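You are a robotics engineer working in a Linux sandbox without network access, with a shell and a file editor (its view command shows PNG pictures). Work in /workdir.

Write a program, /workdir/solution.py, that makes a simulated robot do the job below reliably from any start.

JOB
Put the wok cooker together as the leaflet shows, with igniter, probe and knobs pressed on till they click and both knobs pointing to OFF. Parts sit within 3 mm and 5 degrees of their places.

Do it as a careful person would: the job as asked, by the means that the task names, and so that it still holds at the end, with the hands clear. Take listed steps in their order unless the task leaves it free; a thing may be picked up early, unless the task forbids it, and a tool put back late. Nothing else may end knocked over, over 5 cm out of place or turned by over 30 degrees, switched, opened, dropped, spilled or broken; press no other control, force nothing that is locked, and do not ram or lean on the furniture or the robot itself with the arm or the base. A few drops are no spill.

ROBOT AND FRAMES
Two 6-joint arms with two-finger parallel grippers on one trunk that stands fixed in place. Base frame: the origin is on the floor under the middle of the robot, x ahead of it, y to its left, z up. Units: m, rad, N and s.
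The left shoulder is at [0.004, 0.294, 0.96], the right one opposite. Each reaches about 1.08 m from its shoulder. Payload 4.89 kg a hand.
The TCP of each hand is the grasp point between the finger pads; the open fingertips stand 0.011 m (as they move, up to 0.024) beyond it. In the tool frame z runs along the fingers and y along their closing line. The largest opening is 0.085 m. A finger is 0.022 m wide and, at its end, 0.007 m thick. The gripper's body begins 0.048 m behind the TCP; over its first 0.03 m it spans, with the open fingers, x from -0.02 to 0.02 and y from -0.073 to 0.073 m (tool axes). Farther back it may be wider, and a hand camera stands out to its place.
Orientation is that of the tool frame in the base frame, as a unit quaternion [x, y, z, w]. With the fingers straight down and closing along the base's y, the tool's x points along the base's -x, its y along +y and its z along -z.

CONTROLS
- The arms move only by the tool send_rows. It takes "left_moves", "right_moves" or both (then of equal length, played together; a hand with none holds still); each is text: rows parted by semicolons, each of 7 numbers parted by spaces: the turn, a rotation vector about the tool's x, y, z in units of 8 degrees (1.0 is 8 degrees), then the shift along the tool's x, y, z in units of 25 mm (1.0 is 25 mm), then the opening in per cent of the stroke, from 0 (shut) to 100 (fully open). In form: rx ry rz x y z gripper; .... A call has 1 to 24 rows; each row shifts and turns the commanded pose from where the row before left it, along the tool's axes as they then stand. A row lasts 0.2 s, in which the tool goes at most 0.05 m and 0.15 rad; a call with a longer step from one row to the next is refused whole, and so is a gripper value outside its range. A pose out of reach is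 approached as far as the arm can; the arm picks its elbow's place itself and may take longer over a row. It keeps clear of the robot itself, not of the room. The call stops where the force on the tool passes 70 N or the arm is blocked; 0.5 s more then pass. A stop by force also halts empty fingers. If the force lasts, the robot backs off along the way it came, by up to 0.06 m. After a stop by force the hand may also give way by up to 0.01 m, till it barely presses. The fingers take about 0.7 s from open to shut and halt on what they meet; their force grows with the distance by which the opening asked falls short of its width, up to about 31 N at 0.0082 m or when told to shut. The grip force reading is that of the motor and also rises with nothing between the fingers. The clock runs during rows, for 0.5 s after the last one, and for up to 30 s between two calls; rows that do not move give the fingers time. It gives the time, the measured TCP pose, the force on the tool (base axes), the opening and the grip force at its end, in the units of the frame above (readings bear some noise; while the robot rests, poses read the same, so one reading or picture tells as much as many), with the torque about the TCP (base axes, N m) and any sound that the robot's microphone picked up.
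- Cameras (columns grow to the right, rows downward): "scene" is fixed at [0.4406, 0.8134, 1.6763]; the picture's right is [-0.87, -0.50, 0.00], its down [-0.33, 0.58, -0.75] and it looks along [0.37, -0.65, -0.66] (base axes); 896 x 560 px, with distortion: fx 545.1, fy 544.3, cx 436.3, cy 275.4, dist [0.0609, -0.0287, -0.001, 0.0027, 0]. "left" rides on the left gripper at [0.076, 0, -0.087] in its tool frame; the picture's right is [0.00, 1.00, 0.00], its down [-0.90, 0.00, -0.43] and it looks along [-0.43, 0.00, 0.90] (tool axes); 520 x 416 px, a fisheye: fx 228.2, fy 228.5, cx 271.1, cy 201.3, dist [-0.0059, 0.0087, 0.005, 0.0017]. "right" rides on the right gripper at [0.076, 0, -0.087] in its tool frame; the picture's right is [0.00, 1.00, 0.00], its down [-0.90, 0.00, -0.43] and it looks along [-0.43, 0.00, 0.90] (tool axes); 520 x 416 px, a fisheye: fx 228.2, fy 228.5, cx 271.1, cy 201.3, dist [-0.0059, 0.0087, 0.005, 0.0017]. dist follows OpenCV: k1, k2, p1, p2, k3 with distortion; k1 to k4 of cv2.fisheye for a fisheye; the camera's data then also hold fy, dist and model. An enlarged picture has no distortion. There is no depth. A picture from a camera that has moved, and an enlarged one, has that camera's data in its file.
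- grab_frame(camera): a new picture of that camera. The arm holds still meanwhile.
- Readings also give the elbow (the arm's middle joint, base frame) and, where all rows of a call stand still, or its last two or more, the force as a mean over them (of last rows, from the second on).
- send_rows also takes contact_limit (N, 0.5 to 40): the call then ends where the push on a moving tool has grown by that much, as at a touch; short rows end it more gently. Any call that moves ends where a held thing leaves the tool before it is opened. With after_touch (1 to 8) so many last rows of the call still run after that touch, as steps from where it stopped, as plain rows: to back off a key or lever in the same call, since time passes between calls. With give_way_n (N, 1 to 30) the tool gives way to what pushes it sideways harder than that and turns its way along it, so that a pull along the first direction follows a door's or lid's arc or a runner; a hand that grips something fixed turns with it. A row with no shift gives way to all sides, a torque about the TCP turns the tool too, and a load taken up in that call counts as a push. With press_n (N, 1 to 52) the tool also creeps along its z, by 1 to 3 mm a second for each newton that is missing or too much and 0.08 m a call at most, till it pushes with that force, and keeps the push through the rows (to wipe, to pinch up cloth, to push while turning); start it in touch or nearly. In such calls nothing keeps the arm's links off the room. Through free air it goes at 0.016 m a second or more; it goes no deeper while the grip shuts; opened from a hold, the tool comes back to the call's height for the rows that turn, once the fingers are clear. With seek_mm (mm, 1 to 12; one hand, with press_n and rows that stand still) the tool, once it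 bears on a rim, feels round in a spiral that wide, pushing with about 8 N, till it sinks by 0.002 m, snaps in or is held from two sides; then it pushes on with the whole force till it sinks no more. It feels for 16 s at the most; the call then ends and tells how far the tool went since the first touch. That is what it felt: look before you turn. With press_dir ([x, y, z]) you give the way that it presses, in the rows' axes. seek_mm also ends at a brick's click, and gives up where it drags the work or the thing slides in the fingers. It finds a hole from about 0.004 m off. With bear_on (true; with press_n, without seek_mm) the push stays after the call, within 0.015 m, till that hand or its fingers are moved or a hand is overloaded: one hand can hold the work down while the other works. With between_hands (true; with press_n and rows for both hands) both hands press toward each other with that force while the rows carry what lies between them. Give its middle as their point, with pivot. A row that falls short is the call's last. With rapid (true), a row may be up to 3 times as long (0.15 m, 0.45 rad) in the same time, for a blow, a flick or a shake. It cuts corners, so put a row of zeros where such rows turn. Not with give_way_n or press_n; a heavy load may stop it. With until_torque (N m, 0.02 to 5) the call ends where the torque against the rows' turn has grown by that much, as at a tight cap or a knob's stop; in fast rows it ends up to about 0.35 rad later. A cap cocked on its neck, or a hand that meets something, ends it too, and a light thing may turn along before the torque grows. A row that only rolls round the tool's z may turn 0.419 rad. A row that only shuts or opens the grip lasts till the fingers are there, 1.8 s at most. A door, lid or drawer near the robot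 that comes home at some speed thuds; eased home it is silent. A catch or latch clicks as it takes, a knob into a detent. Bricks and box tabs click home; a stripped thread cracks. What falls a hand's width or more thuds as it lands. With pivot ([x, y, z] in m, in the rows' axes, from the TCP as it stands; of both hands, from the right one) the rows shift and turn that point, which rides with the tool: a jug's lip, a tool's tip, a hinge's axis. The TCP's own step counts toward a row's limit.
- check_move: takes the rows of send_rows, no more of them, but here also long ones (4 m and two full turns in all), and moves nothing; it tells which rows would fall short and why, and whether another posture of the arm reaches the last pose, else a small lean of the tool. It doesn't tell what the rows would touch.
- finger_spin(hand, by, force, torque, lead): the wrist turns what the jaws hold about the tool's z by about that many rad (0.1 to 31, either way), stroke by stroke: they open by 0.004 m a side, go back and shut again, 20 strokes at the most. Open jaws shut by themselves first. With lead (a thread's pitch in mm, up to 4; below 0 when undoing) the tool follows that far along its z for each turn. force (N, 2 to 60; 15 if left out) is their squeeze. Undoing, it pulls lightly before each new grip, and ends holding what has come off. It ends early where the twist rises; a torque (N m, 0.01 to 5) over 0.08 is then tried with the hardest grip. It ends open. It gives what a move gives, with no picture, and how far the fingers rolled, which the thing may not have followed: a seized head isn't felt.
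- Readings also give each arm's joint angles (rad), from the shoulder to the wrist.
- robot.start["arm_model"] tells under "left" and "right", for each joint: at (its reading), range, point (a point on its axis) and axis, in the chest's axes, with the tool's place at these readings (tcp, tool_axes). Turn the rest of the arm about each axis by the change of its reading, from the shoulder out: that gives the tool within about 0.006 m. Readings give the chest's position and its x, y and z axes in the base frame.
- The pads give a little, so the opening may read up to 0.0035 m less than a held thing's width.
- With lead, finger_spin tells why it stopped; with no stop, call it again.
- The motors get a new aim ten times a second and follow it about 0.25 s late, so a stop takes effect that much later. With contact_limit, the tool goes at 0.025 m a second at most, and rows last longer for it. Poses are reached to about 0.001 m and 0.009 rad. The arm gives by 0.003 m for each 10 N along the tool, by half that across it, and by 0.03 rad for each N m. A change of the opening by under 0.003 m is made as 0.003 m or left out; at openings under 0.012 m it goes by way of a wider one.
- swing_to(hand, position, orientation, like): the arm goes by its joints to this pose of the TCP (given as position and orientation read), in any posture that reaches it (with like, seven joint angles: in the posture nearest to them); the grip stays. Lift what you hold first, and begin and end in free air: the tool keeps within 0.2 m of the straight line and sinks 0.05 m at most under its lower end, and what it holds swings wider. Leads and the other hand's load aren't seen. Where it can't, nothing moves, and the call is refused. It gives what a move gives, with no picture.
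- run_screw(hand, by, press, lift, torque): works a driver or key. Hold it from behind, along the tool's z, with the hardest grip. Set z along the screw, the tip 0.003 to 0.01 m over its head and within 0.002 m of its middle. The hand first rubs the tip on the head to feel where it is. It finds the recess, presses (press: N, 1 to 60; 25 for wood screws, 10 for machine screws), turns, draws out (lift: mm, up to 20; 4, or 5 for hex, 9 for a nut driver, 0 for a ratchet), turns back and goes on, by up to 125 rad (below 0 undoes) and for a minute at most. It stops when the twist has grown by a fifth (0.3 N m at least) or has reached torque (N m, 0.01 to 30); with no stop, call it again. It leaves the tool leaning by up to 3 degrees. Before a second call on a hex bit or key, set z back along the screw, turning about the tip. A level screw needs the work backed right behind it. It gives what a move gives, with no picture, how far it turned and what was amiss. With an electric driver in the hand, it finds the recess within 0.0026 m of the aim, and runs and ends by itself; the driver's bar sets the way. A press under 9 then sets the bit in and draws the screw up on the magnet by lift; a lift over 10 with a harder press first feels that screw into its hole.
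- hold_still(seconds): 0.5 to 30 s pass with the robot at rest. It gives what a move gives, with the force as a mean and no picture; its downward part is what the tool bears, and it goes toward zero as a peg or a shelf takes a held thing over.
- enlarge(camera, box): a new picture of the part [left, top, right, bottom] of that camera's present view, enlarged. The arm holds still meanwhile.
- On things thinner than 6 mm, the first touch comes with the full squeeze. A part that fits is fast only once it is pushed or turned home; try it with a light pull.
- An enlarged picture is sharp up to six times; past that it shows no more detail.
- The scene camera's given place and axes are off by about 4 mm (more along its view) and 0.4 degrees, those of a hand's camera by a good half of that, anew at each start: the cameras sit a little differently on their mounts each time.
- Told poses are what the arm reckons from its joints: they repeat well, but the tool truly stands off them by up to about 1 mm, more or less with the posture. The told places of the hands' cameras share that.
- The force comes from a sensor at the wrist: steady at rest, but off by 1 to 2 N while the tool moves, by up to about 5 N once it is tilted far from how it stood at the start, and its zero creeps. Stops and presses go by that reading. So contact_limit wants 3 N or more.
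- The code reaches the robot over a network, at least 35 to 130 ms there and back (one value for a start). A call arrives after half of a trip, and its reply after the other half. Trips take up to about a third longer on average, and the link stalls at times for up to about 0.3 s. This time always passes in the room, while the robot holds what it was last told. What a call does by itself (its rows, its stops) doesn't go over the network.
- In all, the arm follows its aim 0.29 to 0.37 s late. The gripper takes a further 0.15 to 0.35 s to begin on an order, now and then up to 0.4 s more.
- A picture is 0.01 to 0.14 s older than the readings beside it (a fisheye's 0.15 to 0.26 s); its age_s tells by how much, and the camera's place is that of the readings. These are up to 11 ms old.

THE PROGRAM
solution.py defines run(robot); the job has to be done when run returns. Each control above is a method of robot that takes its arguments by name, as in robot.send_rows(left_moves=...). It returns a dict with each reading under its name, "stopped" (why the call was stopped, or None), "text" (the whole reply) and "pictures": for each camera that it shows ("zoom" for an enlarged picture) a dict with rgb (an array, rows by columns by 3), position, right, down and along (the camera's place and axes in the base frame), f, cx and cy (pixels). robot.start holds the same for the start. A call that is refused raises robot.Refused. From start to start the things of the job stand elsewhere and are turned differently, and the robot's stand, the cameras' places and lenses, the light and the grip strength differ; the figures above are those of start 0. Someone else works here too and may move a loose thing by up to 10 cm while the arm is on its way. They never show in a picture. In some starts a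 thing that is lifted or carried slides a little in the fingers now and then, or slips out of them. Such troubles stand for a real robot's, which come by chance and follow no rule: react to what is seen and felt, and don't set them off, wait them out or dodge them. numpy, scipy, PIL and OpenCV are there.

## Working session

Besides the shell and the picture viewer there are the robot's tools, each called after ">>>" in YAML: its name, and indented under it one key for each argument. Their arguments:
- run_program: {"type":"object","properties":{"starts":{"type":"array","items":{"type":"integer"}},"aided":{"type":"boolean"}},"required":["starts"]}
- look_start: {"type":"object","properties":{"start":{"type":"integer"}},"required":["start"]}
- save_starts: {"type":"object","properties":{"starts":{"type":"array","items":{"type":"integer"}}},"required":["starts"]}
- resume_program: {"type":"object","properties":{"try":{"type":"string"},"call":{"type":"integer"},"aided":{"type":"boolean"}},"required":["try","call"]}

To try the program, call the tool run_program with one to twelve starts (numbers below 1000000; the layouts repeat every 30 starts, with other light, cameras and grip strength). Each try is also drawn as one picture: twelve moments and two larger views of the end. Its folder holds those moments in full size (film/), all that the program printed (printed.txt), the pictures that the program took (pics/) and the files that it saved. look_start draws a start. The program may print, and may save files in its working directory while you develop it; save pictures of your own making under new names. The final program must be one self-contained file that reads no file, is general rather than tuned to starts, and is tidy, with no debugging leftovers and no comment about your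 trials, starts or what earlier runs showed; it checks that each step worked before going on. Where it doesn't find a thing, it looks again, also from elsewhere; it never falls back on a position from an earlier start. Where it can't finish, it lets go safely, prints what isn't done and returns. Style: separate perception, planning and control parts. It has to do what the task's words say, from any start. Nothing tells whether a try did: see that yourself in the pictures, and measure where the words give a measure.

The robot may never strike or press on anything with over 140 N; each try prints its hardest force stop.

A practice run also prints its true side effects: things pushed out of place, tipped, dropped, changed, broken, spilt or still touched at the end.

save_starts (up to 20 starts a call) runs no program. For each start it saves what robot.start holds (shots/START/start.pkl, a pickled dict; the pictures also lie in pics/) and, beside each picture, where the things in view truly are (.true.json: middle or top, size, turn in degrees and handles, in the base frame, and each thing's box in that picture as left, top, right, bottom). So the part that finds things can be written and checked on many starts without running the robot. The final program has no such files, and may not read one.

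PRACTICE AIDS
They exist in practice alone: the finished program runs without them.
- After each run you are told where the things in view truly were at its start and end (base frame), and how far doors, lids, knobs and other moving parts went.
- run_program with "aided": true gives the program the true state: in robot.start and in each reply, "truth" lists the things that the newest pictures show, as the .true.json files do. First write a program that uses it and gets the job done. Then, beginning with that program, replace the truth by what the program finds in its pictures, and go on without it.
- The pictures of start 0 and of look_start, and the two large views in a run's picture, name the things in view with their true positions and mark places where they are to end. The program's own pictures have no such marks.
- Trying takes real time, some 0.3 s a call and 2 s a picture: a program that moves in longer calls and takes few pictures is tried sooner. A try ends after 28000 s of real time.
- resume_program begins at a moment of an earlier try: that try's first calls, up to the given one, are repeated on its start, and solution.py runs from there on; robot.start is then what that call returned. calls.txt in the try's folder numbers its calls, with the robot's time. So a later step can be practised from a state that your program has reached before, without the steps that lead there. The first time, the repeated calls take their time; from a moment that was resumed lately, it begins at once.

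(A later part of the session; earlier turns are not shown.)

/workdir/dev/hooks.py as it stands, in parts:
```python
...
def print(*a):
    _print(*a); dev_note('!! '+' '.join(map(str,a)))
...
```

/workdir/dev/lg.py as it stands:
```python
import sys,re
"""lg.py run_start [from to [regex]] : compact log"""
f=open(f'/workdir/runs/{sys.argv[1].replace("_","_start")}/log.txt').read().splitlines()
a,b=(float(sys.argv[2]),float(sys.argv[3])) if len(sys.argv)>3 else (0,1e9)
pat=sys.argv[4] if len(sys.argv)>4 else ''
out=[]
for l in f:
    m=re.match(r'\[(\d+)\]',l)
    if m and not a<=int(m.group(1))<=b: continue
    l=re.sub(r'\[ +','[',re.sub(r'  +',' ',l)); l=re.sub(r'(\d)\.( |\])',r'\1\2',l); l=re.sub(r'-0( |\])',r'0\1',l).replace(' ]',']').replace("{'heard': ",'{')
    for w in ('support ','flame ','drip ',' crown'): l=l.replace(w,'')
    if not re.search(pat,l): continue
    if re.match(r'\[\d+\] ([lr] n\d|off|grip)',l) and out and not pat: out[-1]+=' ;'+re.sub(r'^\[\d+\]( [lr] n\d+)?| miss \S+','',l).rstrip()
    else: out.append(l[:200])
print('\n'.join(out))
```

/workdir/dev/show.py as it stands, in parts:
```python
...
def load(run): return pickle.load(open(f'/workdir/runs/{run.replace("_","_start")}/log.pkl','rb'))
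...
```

>>> run_program:
  starts: [6,0,2,3,5,7,8,9]
  aided: true

```text
start 6: the program ran to its end; ended at 805 s after 424 calls; force stops 0; side effects: none; picture: runs/013_start6/film.png
truly, at the start (base frame, m): wok cooker body middle [0.815, 0.185, 0.945], turned -90.0 degrees; drip bowl middle [0.756, 0.599, 0.92], turned -88.0 degrees; large grey crown middle [0.804, 0.43, 0.922], turned 108.0 degrees; small brass crown middle [0.657, 0.44, 0.923], turned -54.0 degrees; black flame ring middle [0.708, -0.045, 0.918], turned -93.0 degrees; black flame cap middle [0.588, -0.061, 0.913], turned -62.0 degrees; wok support finger middle [0.86, -0.31, 0.91], turned -110.0 degrees; wok support finger middle [0.73, -0.255, 0.944], turned 79.0 degrees; wok support finger middle [0.678, -0.238, 0.944], turned -90.0 degrees; wok support finger middle [0.632, -0.209, 0.944], turned 80.0 degrees; white igniter middle [0.614, 0.345, 0.907], turned -177.0 degrees; copper flame probe middle [0.606, 0.367, 0.907], turned -35.0 degrees; black gas knob middle [0.794, -0.206, 0.924], turned -65.0 degrees; black gas knob middle [0.711, -0.158, 0.924], turned 165.0 degrees; small drying board middle [0.705, -0.135, 0.906], turned -90.0 degrees
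truly, at the end (base frame, m): wok cooker body middle [0.815, 0.185, 0.945], turned -90.0 degrees; drip bowl middle [0.756, 0.599, 0.92], turned -88.0 degrees; large grey crown middle [0.804, 0.43, 0.922], turned 108.0 degrees; small brass crown middle [0.657, 0.44, 0.923], turned -54.0 degrees; black flame ring middle [0.708, -0.045, 0.918], turned -93.0 degrees; black flame cap middle [0.588, -0.061, 0.913], turned -62.0 degrees; wok support finger middle [0.86, -0.31, 0.91], turned -110.0 degrees; wok support finger middle [0.73, -0.255, 0.944], turned 79.0 degrees; wok support finger middle [0.678, -0.238, 0.944], turned -90.0 degrees; wok support finger middle [0.632, -0.209, 0.944], turned 80.0 degrees; white igniter middle [0.831, 0.214, 0.994], turned -56.0 degrees; copper flame probe middle [0.605, 0.368, 0.907], turned -35.0 degrees; black gas knob middle [0.794, -0.206, 0.924], turned -65.0 degrees; black gas knob middle [0.711, -0.158, 0.924], turned 165.0 degrees
truly, parts that move: left pan cupboard door turns from 0 (shut) to 94 (open) degrees: 0 at the start, 0 to 0 on the way, 0 at the end; top drawer unit drawer slides from 0 (shut) to 475 (open) mm: 0 at the start, 0 to 0 on the way, 0 at the end
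Trouble: the fingers met something at the igniter.
Trouble: the igniter did not click.
Not done: igniter, flame probe, drip bowl, brass crown, grey crown, flame cap, flame ring, support finger, support finger, support finger, support finger, knob, knob.
clock 805 real 1331 cpu 174

start 0: the program ran to its end; ended at 620 s after 313 calls; force stops 0; side effects: none; picture: runs/013_start0/film.png
truly, at the start (base frame, m): wok cooker body middle [0.845, 0.038, 0.945], turned -91.0 degrees; drip bowl middle [0.792, 0.445, 0.92], turned -90.0 degrees; large grey crown middle [0.863, 0.25, 0.922], turned 179.0 degrees; small brass crown middle [0.679, 0.241, 0.923], turned -128.0 degrees; black flame ring middle [0.791, -0.187, 0.918], turned -90.0 degrees; black flame cap middle [0.839, -0.307, 0.92], turned -94.0 degrees; wok support finger middle [0.862, -0.402, 0.944], turned 151.0 degrees; wok support finger middle [0.782, -0.388, 0.944], turned -90.0 degrees; wok support finger middle [0.685, -0.365, 0.944], turned -173.0 degrees; wok support finger middle [0.659, -0.273, 0.944], turned -112.0 degrees; white igniter middle [0.808, 0.333, 0.919], turned 148.0 degrees; copper flame probe middle [0.671, 0.404, 0.919], turned 6.0 degrees; black gas knob middle [0.678, -0.142, 0.924], turned -90.0 degrees; black gas knob middle [0.729, -0.293, 0.924], turned 158.0 degrees; small drying board middle [0.755, -0.285, 0.906], turned -90.0 degrees
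truly, at the end (base frame, m): wok cooker body middle [0.845, 0.038, 0.945], turned -91.0 degrees; drip bowl middle [0.86, 0.037, 0.97], turned -84.0 degrees; large grey crown middle [0.861, 0.037, 0.984], turned -136.0 degrees; small brass crown middle [0.861, 0.038, 0.99], turned -180.0 degrees; black flame ring middle [0.861, 0.038, 0.994], turned -89.0 degrees; black flame cap middle [0.862, 0.038, 1.002], turned -40.0 degrees; wok support finger middle [0.796, 0.106, 0.994], turned 134.0 degrees; wok support finger middle [0.794, -0.027, 0.994], turned -136.0 degrees; wok support finger middle [0.925, -0.03, 0.994], turned -46.0 degrees; wok support finger middle [0.929, 0.103, 0.994], turned 44.0 degrees; white igniter middle [0.861, 0.066, 0.993], turned 157.0 degrees; copper flame probe middle [0.86, 0.009, 0.993], turned -142.0 degrees; black gas knob middle [0.708, 0.001, 0.974], turned -92.0 degrees; black gas knob middle [0.71, 0.081, 0.974], turned -92.0 degrees
truly, parts that move: left pan cupboard door turns from 0 (shut) to 94 (open) degrees: 0 at the start, 0 to 0 on the way, 0 at the end; top drawer unit drawer slides from 0 (shut) to 475 (open) mm: 0 at the start, 0 to 0 on the way, 0 at the end; right pan cupboard door turns from 0 (shut) to 94 (open) degrees: 0 at the start, 0 to 0 on the way, 0 at the end
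Trouble: the left arm stopped on its way: stopped in row 4 (left hand): the held thing left the tool; the commanded pose is now the measured one.
Trouble: the left arm stopped on its way: stopped in row 4 (left hand): the held thing left the tool; the commanded pose is now the measured one.
The cooker is assembled.
clock 620 real 1024 cpu 35

start 2: the program ran to its end; ended at 496 s after 251 calls; force stops 0; side effects: none; picture: runs/013_start2/film.png
truly, at the start (base frame, m): wok cooker body middle [0.715, 0.035, 0.945], turned -90.0 degrees; drip bowl middle [0.717, 0.468, 0.92], turned 45.0 degrees; large grey crown middle [0.662, 0.259, 0.922], turned -94.0 degrees; small brass crown middle [0.563, 0.226, 0.923], turned -88.0 degrees; black flame ring middle [0.703, -0.216, 0.918], turned 35.0 degrees; black flame cap middle [0.533, -0.282, 0.92], turned -90.0 degrees; wok support finger middle [0.708, -0.45, 0.944], turned 180.0 degrees; wok support finger middle [0.613, -0.385, 0.944], turned -74.0 degrees; wok support finger middle [0.562, -0.409, 0.944], turned -89.0 degrees; wok support finger middle [0.524, -0.388, 0.944], turned -90.0 degrees; white igniter middle [0.487, 0.195, 0.907], turned -18.0 degrees; copper flame probe middle [0.515, 0.274, 0.919], turned -167.0 degrees; black gas knob middle [0.511, -0.136, 0.924], turned -106.0 degrees; black gas knob middle [0.528, -0.212, 0.924], turned -90.0 degrees; small drying board middle [0.605, -0.285, 0.906], turned -90.0 degrees; large drying board middle [0.633, 0.364, 0.906], turned -88.0 degrees
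truly, at the end (base frame, m): wok cooker body middle [0.715, 0.035, 0.945], turned -90.0 degrees; drip bowl middle [0.732, 0.035, 0.97], turned 9.0 degrees; large grey crown middle [0.731, 0.035, 0.984], turned -109.0 degrees; small brass crown middle [0.731, 0.034, 0.99], turned -79.0 degrees; black flame ring middle [0.732, 0.035, 0.994], turned 63.0 degrees; black flame cap middle [0.731, 0.034, 1.002], turned -28.0 degrees; wok support finger middle [0.798, 0.101, 0.994], turned 45.0 degrees; wok support finger middle [0.665, -0.032, 0.994], turned -135.0 degrees; wok support finger middle [0.664, 0.102, 0.994], turned 135.0 degrees; wok support finger middle [0.798, -0.031, 0.994], turned -45.0 degrees; white igniter middle [0.731, 0.064, 0.993], turned 16.0 degrees; copper flame probe middle [0.731, 0.007, 0.993], turned -70.0 degrees; black gas knob middle [0.579, 0.075, 0.974], turned -90.0 degrees; black gas knob middle [0.579, -0.005, 0.974], turned -90.0 degrees; large drying board middle [0.633, 0.364, 0.906], turned -88.0 degrees; small drying board middle [0.605, -0.285, 0.906], turned -90.0 degrees
truly, parts that move: left pan cupboard door turns from 0 (shut) to 94 (open) degrees: 0 at the start, 0 to 0 on the way, 0 at the end; top drawer unit drawer slides from 0 (shut) to 475 (open) mm: 0 at the start, 0 to 0 on the way, 0 at the end; right pan cupboard door turns from 0 (shut) to 94 (open) degrees: 0 at the start, 0 to 0 on the way, 0 at the end
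The cooker is assembled.
clock 496 real 845 cpu 26

start 3: the program ran to its end; ended at 570 s after 283 calls; force stops 0; side effects: none; picture: runs/013_start3/film.png
truly, at the start (base frame, m): wok cooker body middle [0.815, 0.035, 0.945], turned -90.0 degrees; drip bowl middle [0.742, 0.442, 0.92], turned -90.0 degrees; large grey crown middle [0.822, 0.263, 0.922], turned -44.0 degrees; small brass crown middle [0.666, 0.225, 0.923], turned -113.0 degrees; black flame ring middle [0.753, -0.18, 0.918], turned -162.0 degrees; black flame cap middle [0.633, -0.282, 0.92], turned -90.0 degrees; wok support finger middle [0.798, -0.379, 0.944], turned -145.0 degrees; wok support finger middle [0.726, -0.367, 0.944], turned 94.0 degrees; wok support finger middle [0.678, -0.388, 0.944], turned -90.0 degrees; wok support finger middle [0.608, -0.376, 0.944], turned 67.0 degrees; white igniter middle [0.624, 0.399, 0.919], turned 124.0 degrees; copper flame probe middle [0.613, 0.187, 0.919], turned -41.0 degrees; black gas knob middle [0.612, -0.124, 0.924], turned -118.0 degrees; black gas knob middle [0.628, -0.212, 0.924], turned -90.0 degrees; small drying board middle [0.705, -0.285, 0.906], turned -90.0 degrees
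truly, at the end (base frame, m): wok cooker body middle [0.815, 0.035, 0.945], turned -90.0 degrees; drip bowl middle [0.831, 0.035, 0.97], turned -111.0 degrees; large grey crown middle [0.83, 0.035, 0.984], turned -113.0 degrees; small brass crown middle [0.83, 0.035, 0.99], turned -166.0 degrees; black flame ring middle [0.83, 0.035, 0.994], turned -144.0 degrees; black flame cap middle [0.83, 0.035, 1.002], turned -102.0 degrees; wok support finger middle [0.765, -0.032, 0.994], turned -135.0 degrees; wok support finger middle [0.764, 0.102, 0.994], turned 135.0 degrees; wok support finger middle [0.897, -0.032, 0.994], turned -45.0 degrees; wok support finger middle [0.897, 0.101, 0.994], turned 45.0 degrees; white igniter middle [0.831, 0.063, 0.993], turned 165.0 degrees; copper flame probe middle [0.831, 0.006, 0.993], turned 179.0 degrees; black gas knob middle [0.679, 0.075, 0.974], turned -90.0 degrees; black gas knob middle [0.679, -0.005, 0.974], turned -90.0 degrees
truly, parts that move: left pan cupboard door turns from 0 (shut) to 94 (open) degrees: 0 at the start, 0 to 0 on the way, 0 at the end; top drawer unit drawer slides from 0 (shut) to 475 (open) mm: 0 at the start, 0 to 0 on the way, 0 at the end; right pan cupboard door turns from 0 (shut) to 94 (open) degrees: 0 at the start, 0 to 0 on the way, 0 at the end
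Trouble: the igniter is not as it was seen.
The knob does not sit right.
The cooker is assembled.
clock 570 real 1000 cpu 30

start 5: the program ran to its end; ended at 518 s after 257 calls; force stops 0; side effects: none; picture: runs/013_start5/film.png
truly, at the start (base frame, m): wok cooker body middle [0.744, 0.031, 0.945], turned -91.0 degrees; drip bowl middle [0.692, 0.445, 0.92], turned -90.0 degrees; large grey crown middle [0.718, 0.257, 0.922], turned -90.0 degrees; small brass crown middle [0.603, 0.267, 0.923], turned -15.0 degrees; black flame ring middle [0.694, -0.195, 0.918], turned -91.0 degrees; black flame cap middle [0.774, -0.298, 0.913], turned -88.0 degrees; wok support finger middle [0.736, -0.397, 0.944], turned -91.0 degrees; wok support finger middle [0.66, -0.293, 0.944], turned -170.0 degrees; wok support finger middle [0.628, -0.395, 0.944], turned -91.0 degrees; wok support finger middle [0.57, -0.262, 0.944], turned -107.0 degrees; white igniter middle [0.624, 0.318, 0.919], turned 25.0 degrees; copper flame probe middle [0.523, 0.373, 0.907], turned 12.0 degrees; black gas knob middle [0.571, -0.147, 0.924], turned -158.0 degrees; black gas knob middle [0.682, -0.405, 0.924], turned 116.0 degrees; small drying board middle [0.657, -0.292, 0.906], turned -91.0 degrees; large drying board middle [0.67, 0.362, 0.906], turned -90.0 degrees
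truly, at the end (base frame, m): wok cooker body middle [0.744, 0.031, 0.945], turned -91.0 degrees; drip bowl middle [0.759, 0.031, 0.97], turned -128.0 degrees; large grey crown middle [0.76, 0.03, 0.984], turned -124.0 degrees; small brass crown middle [0.76, 0.031, 0.99], turned -67.0 degrees; black flame ring middle [0.761, 0.03, 0.994], turned -51.0 degrees; black flame cap middle [0.761, 0.03, 1.002], turned -137.0 degrees; wok support finger middle [0.695, 0.098, 0.994], turned 134.0 degrees; wok support finger middle [0.825, -0.038, 0.994], turned -45.0 degrees; wok support finger middle [0.692, -0.034, 0.994], turned -136.0 degrees; wok support finger middle [0.827, 0.095, 0.994], turned 44.0 degrees; white igniter middle [0.76, 0.059, 0.993], turned 68.0 degrees; copper flame probe middle [0.759, 0.002, 0.993], turned -35.0 degrees; black gas knob middle [0.608, 0.073, 0.974], turned -91.0 degrees; black gas knob middle [0.607, -0.007, 0.974], turned -91.0 degrees; large drying board middle [0.67, 0.362, 0.906], turned -90.0 degrees; small drying board middle [0.657, -0.292, 0.906], turned -91.0 degrees
truly, parts that move: left pan cupboard door turns from 0 (shut) to 94 (open) degrees: 0 at the start, 0 to 0 on the way, 0 at the end; top drawer unit drawer slides from 0 (shut) to 475 (open) mm: 0 at the start, 0 to 0 on the way, 0 at the end; right pan cupboard door turns from 0 (shut) to 94 (open) degrees: 0 at the start, 0 to 0 on the way, 0 at the end
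The cooker is assembled.
clock 518 real 923 cpu 29

start 7: the program ran to its end; ended at 522 s after 272 calls; force stops 0; side effects: none; picture: runs/013_start7/film.png
truly, at the start (base frame, m): wok cooker body middle [0.815, 0.185, 0.945], turned -90.0 degrees; drip bowl middle [0.837, 0.609, 0.92], turned -119.0 degrees; large grey crown middle [0.768, 0.407, 0.922], turned -90.0 degrees; small brass crown middle [0.67, 0.383, 0.923], turned 95.0 degrees; black flame ring middle [0.728, -0.03, 0.918], turned -90.0 degrees; black flame cap middle [0.761, -0.132, 0.92], turned -161.0 degrees; wok support finger middle [0.587, -0.093, 0.944], turned 54.0 degrees; wok support finger middle [0.677, -0.223, 0.944], turned 150.0 degrees; wok support finger middle [0.684, -0.36, 0.921], turned 109.0 degrees; wok support finger middle [0.611, -0.231, 0.944], turned -90.0 degrees; white igniter middle [0.652, 0.499, 0.919], turned 50.0 degrees; copper flame probe middle [0.626, 0.368, 0.919], turned 108.0 degrees; black gas knob middle [0.675, -0.151, 0.924], turned 172.0 degrees; black gas knob middle [0.626, 0.007, 0.924], turned -95.0 degrees; small drying board middle [0.692, -0.128, 0.906], turned -90.0 degrees
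truly, at the end (base frame, m): wok cooker body middle [0.815, 0.185, 0.945], turned -90.0 degrees; drip bowl middle [0.832, 0.184, 0.97], turned -145.0 degrees; large grey crown middle [0.831, 0.184, 0.984], turned -150.0 degrees; small brass crown middle [0.832, 0.185, 0.99], turned 32.0 degrees; black flame ring middle [0.832, 0.184, 0.994], turned -101.0 degrees; black flame cap middle [0.832, 0.184, 1.002], turned -167.0 degrees; wok support finger middle [0.897, 0.251, 0.994], turned 45.0 degrees; wok support finger middle [0.765, 0.251, 0.994], turned 135.0 degrees; wok support finger middle [0.764, 0.118, 0.994], turned -135.0 degrees; wok support finger middle [0.897, 0.118, 0.994], turned -45.0 degrees; white igniter middle [0.831, 0.213, 0.993], turned 69.0 degrees; copper flame probe middle [0.831, 0.156, 0.993], turned -54.0 degrees; black gas knob middle [0.679, 0.145, 0.974], turned -90.0 degrees; black gas knob middle [0.679, 0.225, 0.974], turned -90.0 degrees; large drying board middle [0.72, 0.512, 0.906], turned -90.0 degrees
truly, parts that move: left pan cupboard door turns from 0 (shut) to 94 (open) degrees: 0 at the start, 0 to 0 on the way, 0 at the end; top drawer unit drawer slides from 0 (shut) to 475 (open) mm: 0 at the start, 0 to 0 on the way, 0 at the end; right pan cupboard door turns from 0 (shut) to 94 (open) degrees: 0 at the start, 0 to 0 on the way, 0 at the end
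The cooker is assembled.
clock 522 real 896 cpu 29

start 8: the program ran to its end; ended at 521 s after 272 calls; force stops 0; side effects: none; picture: runs/013_start8/film.png
truly, at the start (base frame, m): wok cooker body middle [0.897, 0.233, 0.945], turned -91.0 degrees; drip bowl middle [0.926, 0.629, 0.92], turned 98.0 degrees; large grey crown middle [0.894, 0.454, 0.922], turned -93.0 degrees; small brass crown middle [0.741, 0.443, 0.923], turned -125.0 degrees; black flame ring middle [0.842, 0.008, 0.918], turned -90.0 degrees; black flame cap middle [0.734, -0.087, 0.92], turned -90.0 degrees; wok support finger middle [0.857, -0.194, 0.944], turned -6.0 degrees; wok support finger middle [0.835, -0.114, 0.944], turned -105.0 degrees; wok support finger middle [0.779, -0.193, 0.944], turned -90.0 degrees; wok support finger middle [0.725, -0.193, 0.944], turned -90.0 degrees; white igniter middle [0.775, 0.545, 0.919], turned -69.0 degrees; copper flame probe middle [0.764, 0.577, 0.919], turned 143.0 degrees; black gas knob middle [0.729, 0.053, 0.924], turned -90.0 degrees; black gas knob middle [0.729, -0.017, 0.924], turned -90.0 degrees
truly, at the end (base frame, m): wok cooker body middle [0.897, 0.233, 0.945], turned -91.0 degrees; drip bowl middle [0.913, 0.233, 0.97], turned 70.0 degrees; large grey crown middle [0.912, 0.234, 0.984], turned -56.0 degrees; small brass crown middle [0.913, 0.233, 0.99], turned 163.0 degrees; black flame ring middle [0.912, 0.234, 0.994], turned -73.0 degrees; black flame cap middle [0.913, 0.233, 1.002], turned -114.0 degrees; wok support finger middle [0.845, 0.168, 0.994], turned -135.0 degrees; wok support finger middle [0.848, 0.301, 0.994], turned 135.0 degrees; wok support finger middle [0.979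, 0.166, 0.994], turned -46.0 degrees; wok support finger middle [0.981, 0.299, 0.994], turned 44.0 degrees; white igniter middle [0.913, 0.262, 0.993], turned 172.0 degrees; copper flame probe middle [0.913, 0.205, 0.993], turned -162.0 degrees; black gas knob middle [0.762, 0.275, 0.974], turned -91.0 degrees; black gas knob middle [0.761, 0.195, 0.974], turned -90.0 degrees
truly, parts that move: top drawer unit drawer slides from 0 (shut) to 475 (open) mm: 0 at the start, 0 to 0 on the way, 0 at the end; right pan cupboard door turns from 0 (shut) to 94 (open) degrees: 0 at the start, 0 to 0 on the way, 0 at the end
The cooker is assembled.
clock 521 real 900 cpu 30

start 9: the program ran to its end; ended at 657 s after 329 calls; force stops 0; side effects: none; picture: runs/013_start9/film.png
truly, at the start (base frame, m): wok cooker body middle [0.815, 0.135, 0.945], turned -90.0 degrees; drip bowl middle [0.742, 0.545, 0.92], turned -90.0 degrees; large grey crown middle [0.768, 0.357, 0.922], turned -90.0 degrees; small brass crown middle [0.589, 0.326, 0.918], turned 74.0 degrees; black flame ring middle [0.802, -0.074, 0.918], turned -83.0 degrees; black flame cap middle [0.643, -0.354, 0.92], turned -135.0 degrees; wok support finger middle [0.786, -0.288, 0.944], turned -90.0 degrees; wok support finger middle [0.724, -0.365, 0.944], turned 115.0 degrees; wok support finger middle [0.722, -0.184, 0.944], turned -13.0 degrees; wok support finger middle [0.612, -0.265, 0.944], turned 104.0 degrees; white igniter middle [0.708, 0.437, 0.919], turned -145.0 degrees; copper flame probe middle [0.636, 0.515, 0.919], turned -163.0 degrees; black gas knob middle [0.628, -0.042, 0.924], turned -90.0 degrees; black gas knob middle [0.695, -0.252, 0.924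], turned 120.0 degrees; small drying board middle [0.705, -0.185, 0.906], turned -90.0 degrees
truly, at the end (base frame, m): wok cooker body middle [0.815, 0.135, 0.945], turned -90.0 degrees; drip bowl middle [0.832, 0.135, 0.97], turned -127.0 degrees; large grey crown middle [0.831, 0.136, 0.984], turned -152.0 degrees; small brass crown middle [0.832, 0.135, 0.99], turned 13.0 degrees; black flame ring middle [0.832, 0.135, 0.994], turned -40.0 degrees; black flame cap middle [0.832, 0.135, 1.002], turned -110.0 degrees; wok support finger middle [0.764, 0.069, 0.994], turned -135.0 degrees; wok support finger middle [0.898, 0.201, 0.994], turned 45.0 degrees; wok support finger middle [0.765, 0.201, 0.994], turned 135.0 degrees; wok support finger middle [0.897, 0.069, 0.994], turned -45.0 degrees; white igniter middle [0.831, 0.163, 0.993], turned 167.0 degrees; copper flame probe middle [0.831, 0.106, 0.993], turned -147.0 degrees; black gas knob middle [0.679, 0.175, 0.974], turned -91.0 degrees; black gas knob middle [0.679, 0.095, 0.974], turned -90.0 degrees; large drying board middle [0.72, 0.462, 0.906], turned -90.0 degrees
truly, parts that move: left pan cupboard door turns from 0 (shut) to 94 (open) degrees: 0 at the start, 0 to 0 on the way, 0 at the end; top drawer unit drawer slides from 0 (shut) to 475 (open) mm: 0 at the start, 0 to 0 on the way, 0 at the end; right pan cupboard door turns from 0 (shut) to 94 (open) degrees: 0 at the start, 0 to 0 on the way, 0 at the end
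Trouble: the left arm stopped on its way: stopped in row 4 (left hand): the held thing left the tool; the commanded pose is now the measured one.
Trouble: the left arm stopped on its way: stopped in row 8 (left hand): the held thing left the tool; the commanded pose is now the measured one.
The cooker is assembled.
clock 657 real 1115 cpu 37
```

```bash
cd /workdir; python3 dev/lg.py 013_6 | cut -c1-330 | head -90
```

```text
[8] #3 cooker: c0.58 s0.61 n1227 | [1.2 0.5 1.7] t0
[26] #9 right: knob 1.48 [0.793 -0.206 0.923] t0 | knob 1.49 [0.711 -0.158 0.923] t0 | finger 1.42 [0.729 -0.255 0.943] t0 | finger 1.40 [0.632 -0.209 0.943] t0 | finger 1.40 [0.678 -0.238 0.943] t0 |
[49] #15 left: probe 1.57 [0.605 0.367 0.906] t90 | igniter 1.40 [0.613 0.345 0.906] t90 | 1.15 [0.803 0.43 0.92] t0 | bowl 1.09 [0.756 0.598 0.917] t1 | 0.96 [0.656 0.44 0.922] t0
[61] #19 inspect: 1.25 [0.657 0.44 0.921] t0
[69] #23 inspect: probe 1.51 [0.606 0.368 0.907] t90
[77] #27 inspect: igniter 1.37 [0.614 0.345 0.907] t90
[77] == nudge igniter left [0.614 0.345 0.907] [-14 -1 0] cost 0.0
[87] #29 pick igniter: c0.74 s0.57 n123 mv[0.2 -0.9 0.4] tn[0.3 0 0.2] | [0.1 0.6 -0.2] t90 ; 5 F[1 0 1] w0.0 touch
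[94] touch off [0.4 -0.1 -0.7] ; 22 F[1 0 4] w0.0
[101] expected [0.6 0.344 0.907]
[108] #39 inspect: igniter 0.86 [0.6 0.344 0.906] t90
[108] == igniter left cost 1.6 tilt 45/45 gap 3 grip 15
[114] #41 pick igniter: c0.73 s0.53 n141 mv[1.6 -0.3 0.3] tn[0.1 0 0.1] | [-1.1 0.5 0.3] t90 ; 4 F[-2 -2 1] w19.2 touch
[129] #48 inspect: igniter 1.24 [0.601 0.343 0.907] t90
[129] !! Trouble: the fingers met something at the igniter.
[129] == igniter left cost 1.9 tilt 45/45 gap 3 grip 14
[136] #51 pick igniter: c0.44 s0.32 n89 mv[0.1 2.1 -0.5] tn[0 0 0.2] | [-0.3 -1.5 0.6] t90 ; 4 F[0 -1 1] w19.6 touch ; grip 14.0 reads 14.0
[151] #58 held igniter: c0.74 s0.67 n87 mv[-0.1 -0.3 -3.5] tn[-7.2 2.3 -0.1] | [0 2.1 0.6] t1
[151] #59 assembly: c0.46 s0.48 n619 mv[1 -0.6 1.8] tn[-0.1 0 0] | [0.2 1.1 -0.1] t0 ; 9 F[0 -1 1] w14.0 touch ; off [0.2 0.8 11.1] ; seek F[1 -1 0] w13.7 sank ; off [-0.7 -0.8 -1.5] ; F[1 -1 6] w13.7 ; off press [1 -1 7] z0.8 ; F[0 -1 10] w13.7 ; off press [0 -1 10] z0.5 ; F[-2 0 13] w13.7 ; off press [-2 1 13] z0.5 ; F[0 -1 16
[172] !! Trouble: the igniter did not click.
[180] #75 inspect: 
[190] #79 comb: 
[202] #84 comb: igniter 0.77 [0.744 0.261 0.974] t90
[214] #88 inspect: 
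[228] #93 comb: igniter 0.82 [0.921 0.24 0.967] t90
[242] #97 inspect: 
[262] #103 comb: igniter 1.10 [0.865 -0.308 0.905] t90
[275] #107 inspect: 
[285] #111 comb: 
[299] #116 comb: igniter 1.09 [0.864 -0.308 0.905] t90
[312] #120 inspect: 
[322] #124 comb: 
[335] #129 comb: igniter 1.08 [0.865 -0.309 0.904] t90
[349] #133 inspect: 
[359] #137 comb: 
[373] #142 comb: igniter 1.03 [0.865 -0.308 0.904] t90
[386] #146 inspect: 
[396] #150 comb: igniter 0.73 [0.864 -0.304 0.915] t0
[406] #154 inspect: 
[421] #159 comb: igniter 1.08 [0.865 -0.308 0.904] t90
[434] #163 inspect: 
[444] #167 comb: 
[458] #172 comb: igniter 1.05 [0.865 -0.308 0.905] t90
[472] #176 inspect: 
[482] #180 comb: 
[496] #185 comb: igniter 1.12 [0.864 -0.308 0.904] t90
[509] #189 inspect: 
[518] #193 comb: 
[532] #198 comb: igniter 1.05 [0.865 -0.309 0.904] t90
[546] #202 inspect: 
[555] #206 comb: 
[569] #211 comb: igniter 1.05 [0.865 -0.309 0.904] t90
[582] #215 inspect: 
[592] #219 comb: 
[605] #224 comb: igniter 1.05 [0.865 -0.308 0.904] t90
[618] #228 inspect: 
[628] #232 comb: 
[642] #237 comb: igniter 0.99 [0.865 -0.309 0.905] t90
[656] #241 inspect: 
[668] #245 inspect: 
[677] #249 inspect: 
[698] #255 comb: igniter 0.91 [0.74 0.267 0.974] t90
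[709] #259 inspect: 
[721] #263 inspect: 
[737] #268 comb: igniter 0.77 [0.922 0.24 0.966] t90
[750] #272 inspect: 
[768] #277 comb: igniter 0.91 [0.864 -0.307 0.906] t90
[778] #281 inspect: 
[789] #285 comb: 
[800] #289 comb: igniter 1.10 [0.934 0.067 0.968] t119
[805] !! Not done: igniter, probe, bowl, brass, grey, cap, ring, finger, finger, finger, finger, knob, knob.
```

```bash
cd /workdir; sed -n '/^\[151\]/,/^\[180\]/p' runs/013_start6/log.txt | cut -c1-260; python3 - <<'E'
import pickle
L=pickle.load(open('/workdir/runs/013_start6/log.pkl','rb'))
for i,e in enumerate(L):
    if e[0]=='reply' and 150<e[1]<172: print(i,round(e[1],1),e[2][:700].replace('\n',' | ') if i in (61,62,63) else e[2][:200].replace('\n',' | '))
E
```

```text
[151] #58 held igniter: c0.74 s0.67 n87 mv[-0.1 -0.3 -3.5] tn[-7.2  2.3 -0.1] | [0.  2.1 0.6] t1
[151] #59 assembly: c0.46 s0.48 n619 mv[ 1.  -0.6  1.8] tn[-0.1  0.   0. ] | [ 0.2  1.1 -0.1] t0
[155]    l n16 9 miss 16.1 F[-0. -1.  1.] w14.0 touch 
[155] off [ 0.2  0.8 11.1]
[163]    l n5 seek miss 12.7 F[ 1. -1.  0.] w13.7 sank 
[163] off [-0.7 -0.8 -1.5]
[164]    l n2  miss 3.3 F[ 1. -1.  6.] w13.7  
[164] off press [ 1. -1.  7.] z0.8
[165]    l n1  miss 4.8 F[ 0. -1. 10.] w13.7  
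[165] off press [ 0. -1. 10.] z0.5
[166]    l n1  miss 6.6 F[-2.  0. 13.] w13.7  
[166] off press [-2.  1. 13.] z0.5
[167]    l n1  miss 8.0 F[ 0. -1. 16.] w13.7  
[167] off press [ 0. -1. 17.] z0.1
[168]    l n1  miss 9.8 F[-2.  0. 18.] w13.7  
[168] off press [-2.  1. 19.] z0.1
[168]    l n1  miss 11.5 F[ 0. -1. 23.] w13.7  
[168] off press [ 0. -1. 24.] z-0.0
[172] !! Trouble: the igniter did not click.
[180] #75 inspect: 
57 150.8 clock: 150.8 | left_position: [0.8113, 0.2421, 1.0372] | left_orientation: [-0.529, 0.757, -0.219, -0.315] | left_force: [0.2, -1.6, -0.2] | left_ft_torque: [0.14, 0.05, 0.04] | left_opening: 0.014 | left_grip_fo
60 152.6 clock: 152.6 | left_position: [0.8381, 0.2308, 1.0372] | left_orientation: [-0.543, 0.776, -0.181, -0.264] | left_force: [0.0, -0.4, -0.4] | left_ft_torque: [0.01, 0.04, 0.08] | left_opening: 0.014 | left_grip_fo
61 155.2 clock: 155.2 | left_position: [0.8384, 0.2309, 1.0239] | left_orientation: [-0.543, 0.775, -0.185, -0.265] | left_force: [-0.1, -0.7, 0.9] | left_ft_torque: [0.08, 0.03, 0.07] | left_opening: 0.014 | left_grip_force: 28.5 | left_joint angles: [-0.101, 0.904, 0.0, 0.602, 1.18, 0.99, 1.021] | left_elbow: [0.3928, 0.4469, 1.223] | right_position: [0.4211, -0.4801, 1.228] | right_orientation: [-0.003, 1.0, -0.001, -0.001] | right_force: [0.2, -0.3, -0.1] | right_ft_torque: [0.03, 0.03, 0.0] | right_opening: 0.0852 | right_grip_force: 0.1 | right_joint angles: [-0.538, -0.325, 0.0, 1.618, 1.292, 1.573, -0.545] | right_elbow: [-0.0531, -0.3441, 1.363] | left joints allow a turn about the tool's z of: [4.014, -1.92] | chest position:
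62 162.8 clock: 162.8 | left_position: [0.8375, 0.2293, 1.0113] | left_orientation: [-0.533, 0.772, -0.195, -0.286] | left_force: [0.9, -0.7, 0.5] | left_mean force: [0.6, -0.09, 7.64] | left_ft_torque: [0.13, 0.08, 0.0] | left_opening: 0.0137 | left_grip_force: 28.9 | left_joint angles: [-0.108, 0.925, 0.0, 0.606, 1.157, 0.956, 0.981] | left_elbow: [0.3981, 0.4501, 1.2161] | right_position: [0.4209, -0.4802, 1.2281] | right_orientation: [-0.003, 1.0, -0.001, -0.001] | right_force: [0.3, -0.7, 0.2] | right_mean force: [0.08, -0.23, -0.14] | right_ft_torque: [0.09, 0.06, 0.0] | right_opening: 0.0852 | right_grip_force: 0.0 | right_joint angles: [-0.538, -0.325, 0.0, 1.618, 1.292, 1.573, -0.545] | right_elbow: [-0.0531, -0.3441, 1.363] | l
63 163.9 clock: 163.9 | left_position: [0.8374, 0.2294, 1.0111] | left_orientation: [-0.532, 0.772, -0.196, -0.286] | left_force: [0.8, -1.1, 6.4] | left_ft_torque: [0.04, 0.16, -0.02] | left_opening: 0.0137 | left_grip_force: 29.0 | left_joint angles: [-0.11, 0.925, 0.0, 0.607, 1.157, 0.953, 0.977] | left_elbow: [0.3981, 0.4501, 1.2161] | right_position: [0.4209, -0.4802, 1.2281] | right_orientation: [-0.003, 1.0, -0.001, -0.001] | right_force: [0.2, -0.5, 0.1] | right_ft_torque: [0.05, 0.05, 0.0] | right_opening: 0.0852 | right_grip_force: 0.1 | right_joint angles: [-0.538, -0.325, 0.0, 1.618, 1.292, 1.573, -0.545] | right_elbow: [-0.0531, -0.3441, 1.363] | left joints allow a turn about the tool's z of: [4.014, -2.094] | chest posit
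64 164.8 clock: 164.8 | left_position: [0.8374, 0.2295, 1.0108] | left_orientation: [-0.532, 0.771, -0.198, -0.287] | left_force: [0.5, -1.3, 10.1] | left_ft_torque: [0.0, 0.16, -0.01] | left_opening: 0.0137 | left_grip_f
65 165.7 clock: 165.7 | left_position: [0.8376, 0.2293, 1.0108] | left_orientation: [-0.532, 0.772, -0.198, -0.287] | left_force: [-1.5, 0.5, 12.6] | left_ft_torque: [-0.01, 0.22, -0.05] | left_opening: 0.0137 | left_grip
66 166.6 clock: 166.6 | left_position: [0.8375, 0.2295, 1.0104] | left_orientation: [-0.531, 0.772, -0.2, -0.288] | left_force: [0.3, -1.1, 16.2] | left_ft_torque: [-0.12, 0.24, -0.03] | left_opening: 0.0137 | left_grip_f
67 167.5 clock: 167.5 | left_position: [0.8376, 0.2295, 1.0104] | left_orientation: [-0.531, 0.772, -0.199, -0.288] | left_force: [-1.6, 0.4, 18.4] | left_ft_torque: [-0.14, 0.33, -0.08] | left_opening: 0.0137 | left_grip
68 168.4 clock: 168.4 | left_position: [0.8375, 0.2296, 1.0103] | left_orientation: [-0.531, 0.771, -0.202, -0.288] | left_force: [0.2, -1.0, 23.3] | left_ft_torque: [-0.23, 0.31, -0.04] | left_opening: 0.0137 | left_grip
69 169.3 clock: 169.3 | left_position: [0.8375, 0.2295, 1.0112] | left_orientation: [-0.53, 0.771, -0.202, -0.289] | left_force: [0.7, -0.7, 2.7] | left_ft_torque: [0.08, 0.08, 0.02] | left_opening: 0.0137 | left_grip_for
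70 170.6 clock: 170.6 | left_position: [0.8373, 0.2297, 1.01] | left_orientation: [-0.53, 0.771, -0.203, -0.29] | left_force: [0.3, -0.9, 0.3] | left_mean force: [0.53, -0.92, 1.06] | left_ft_torque: [0.13, 0.05, 0.03] | 
```

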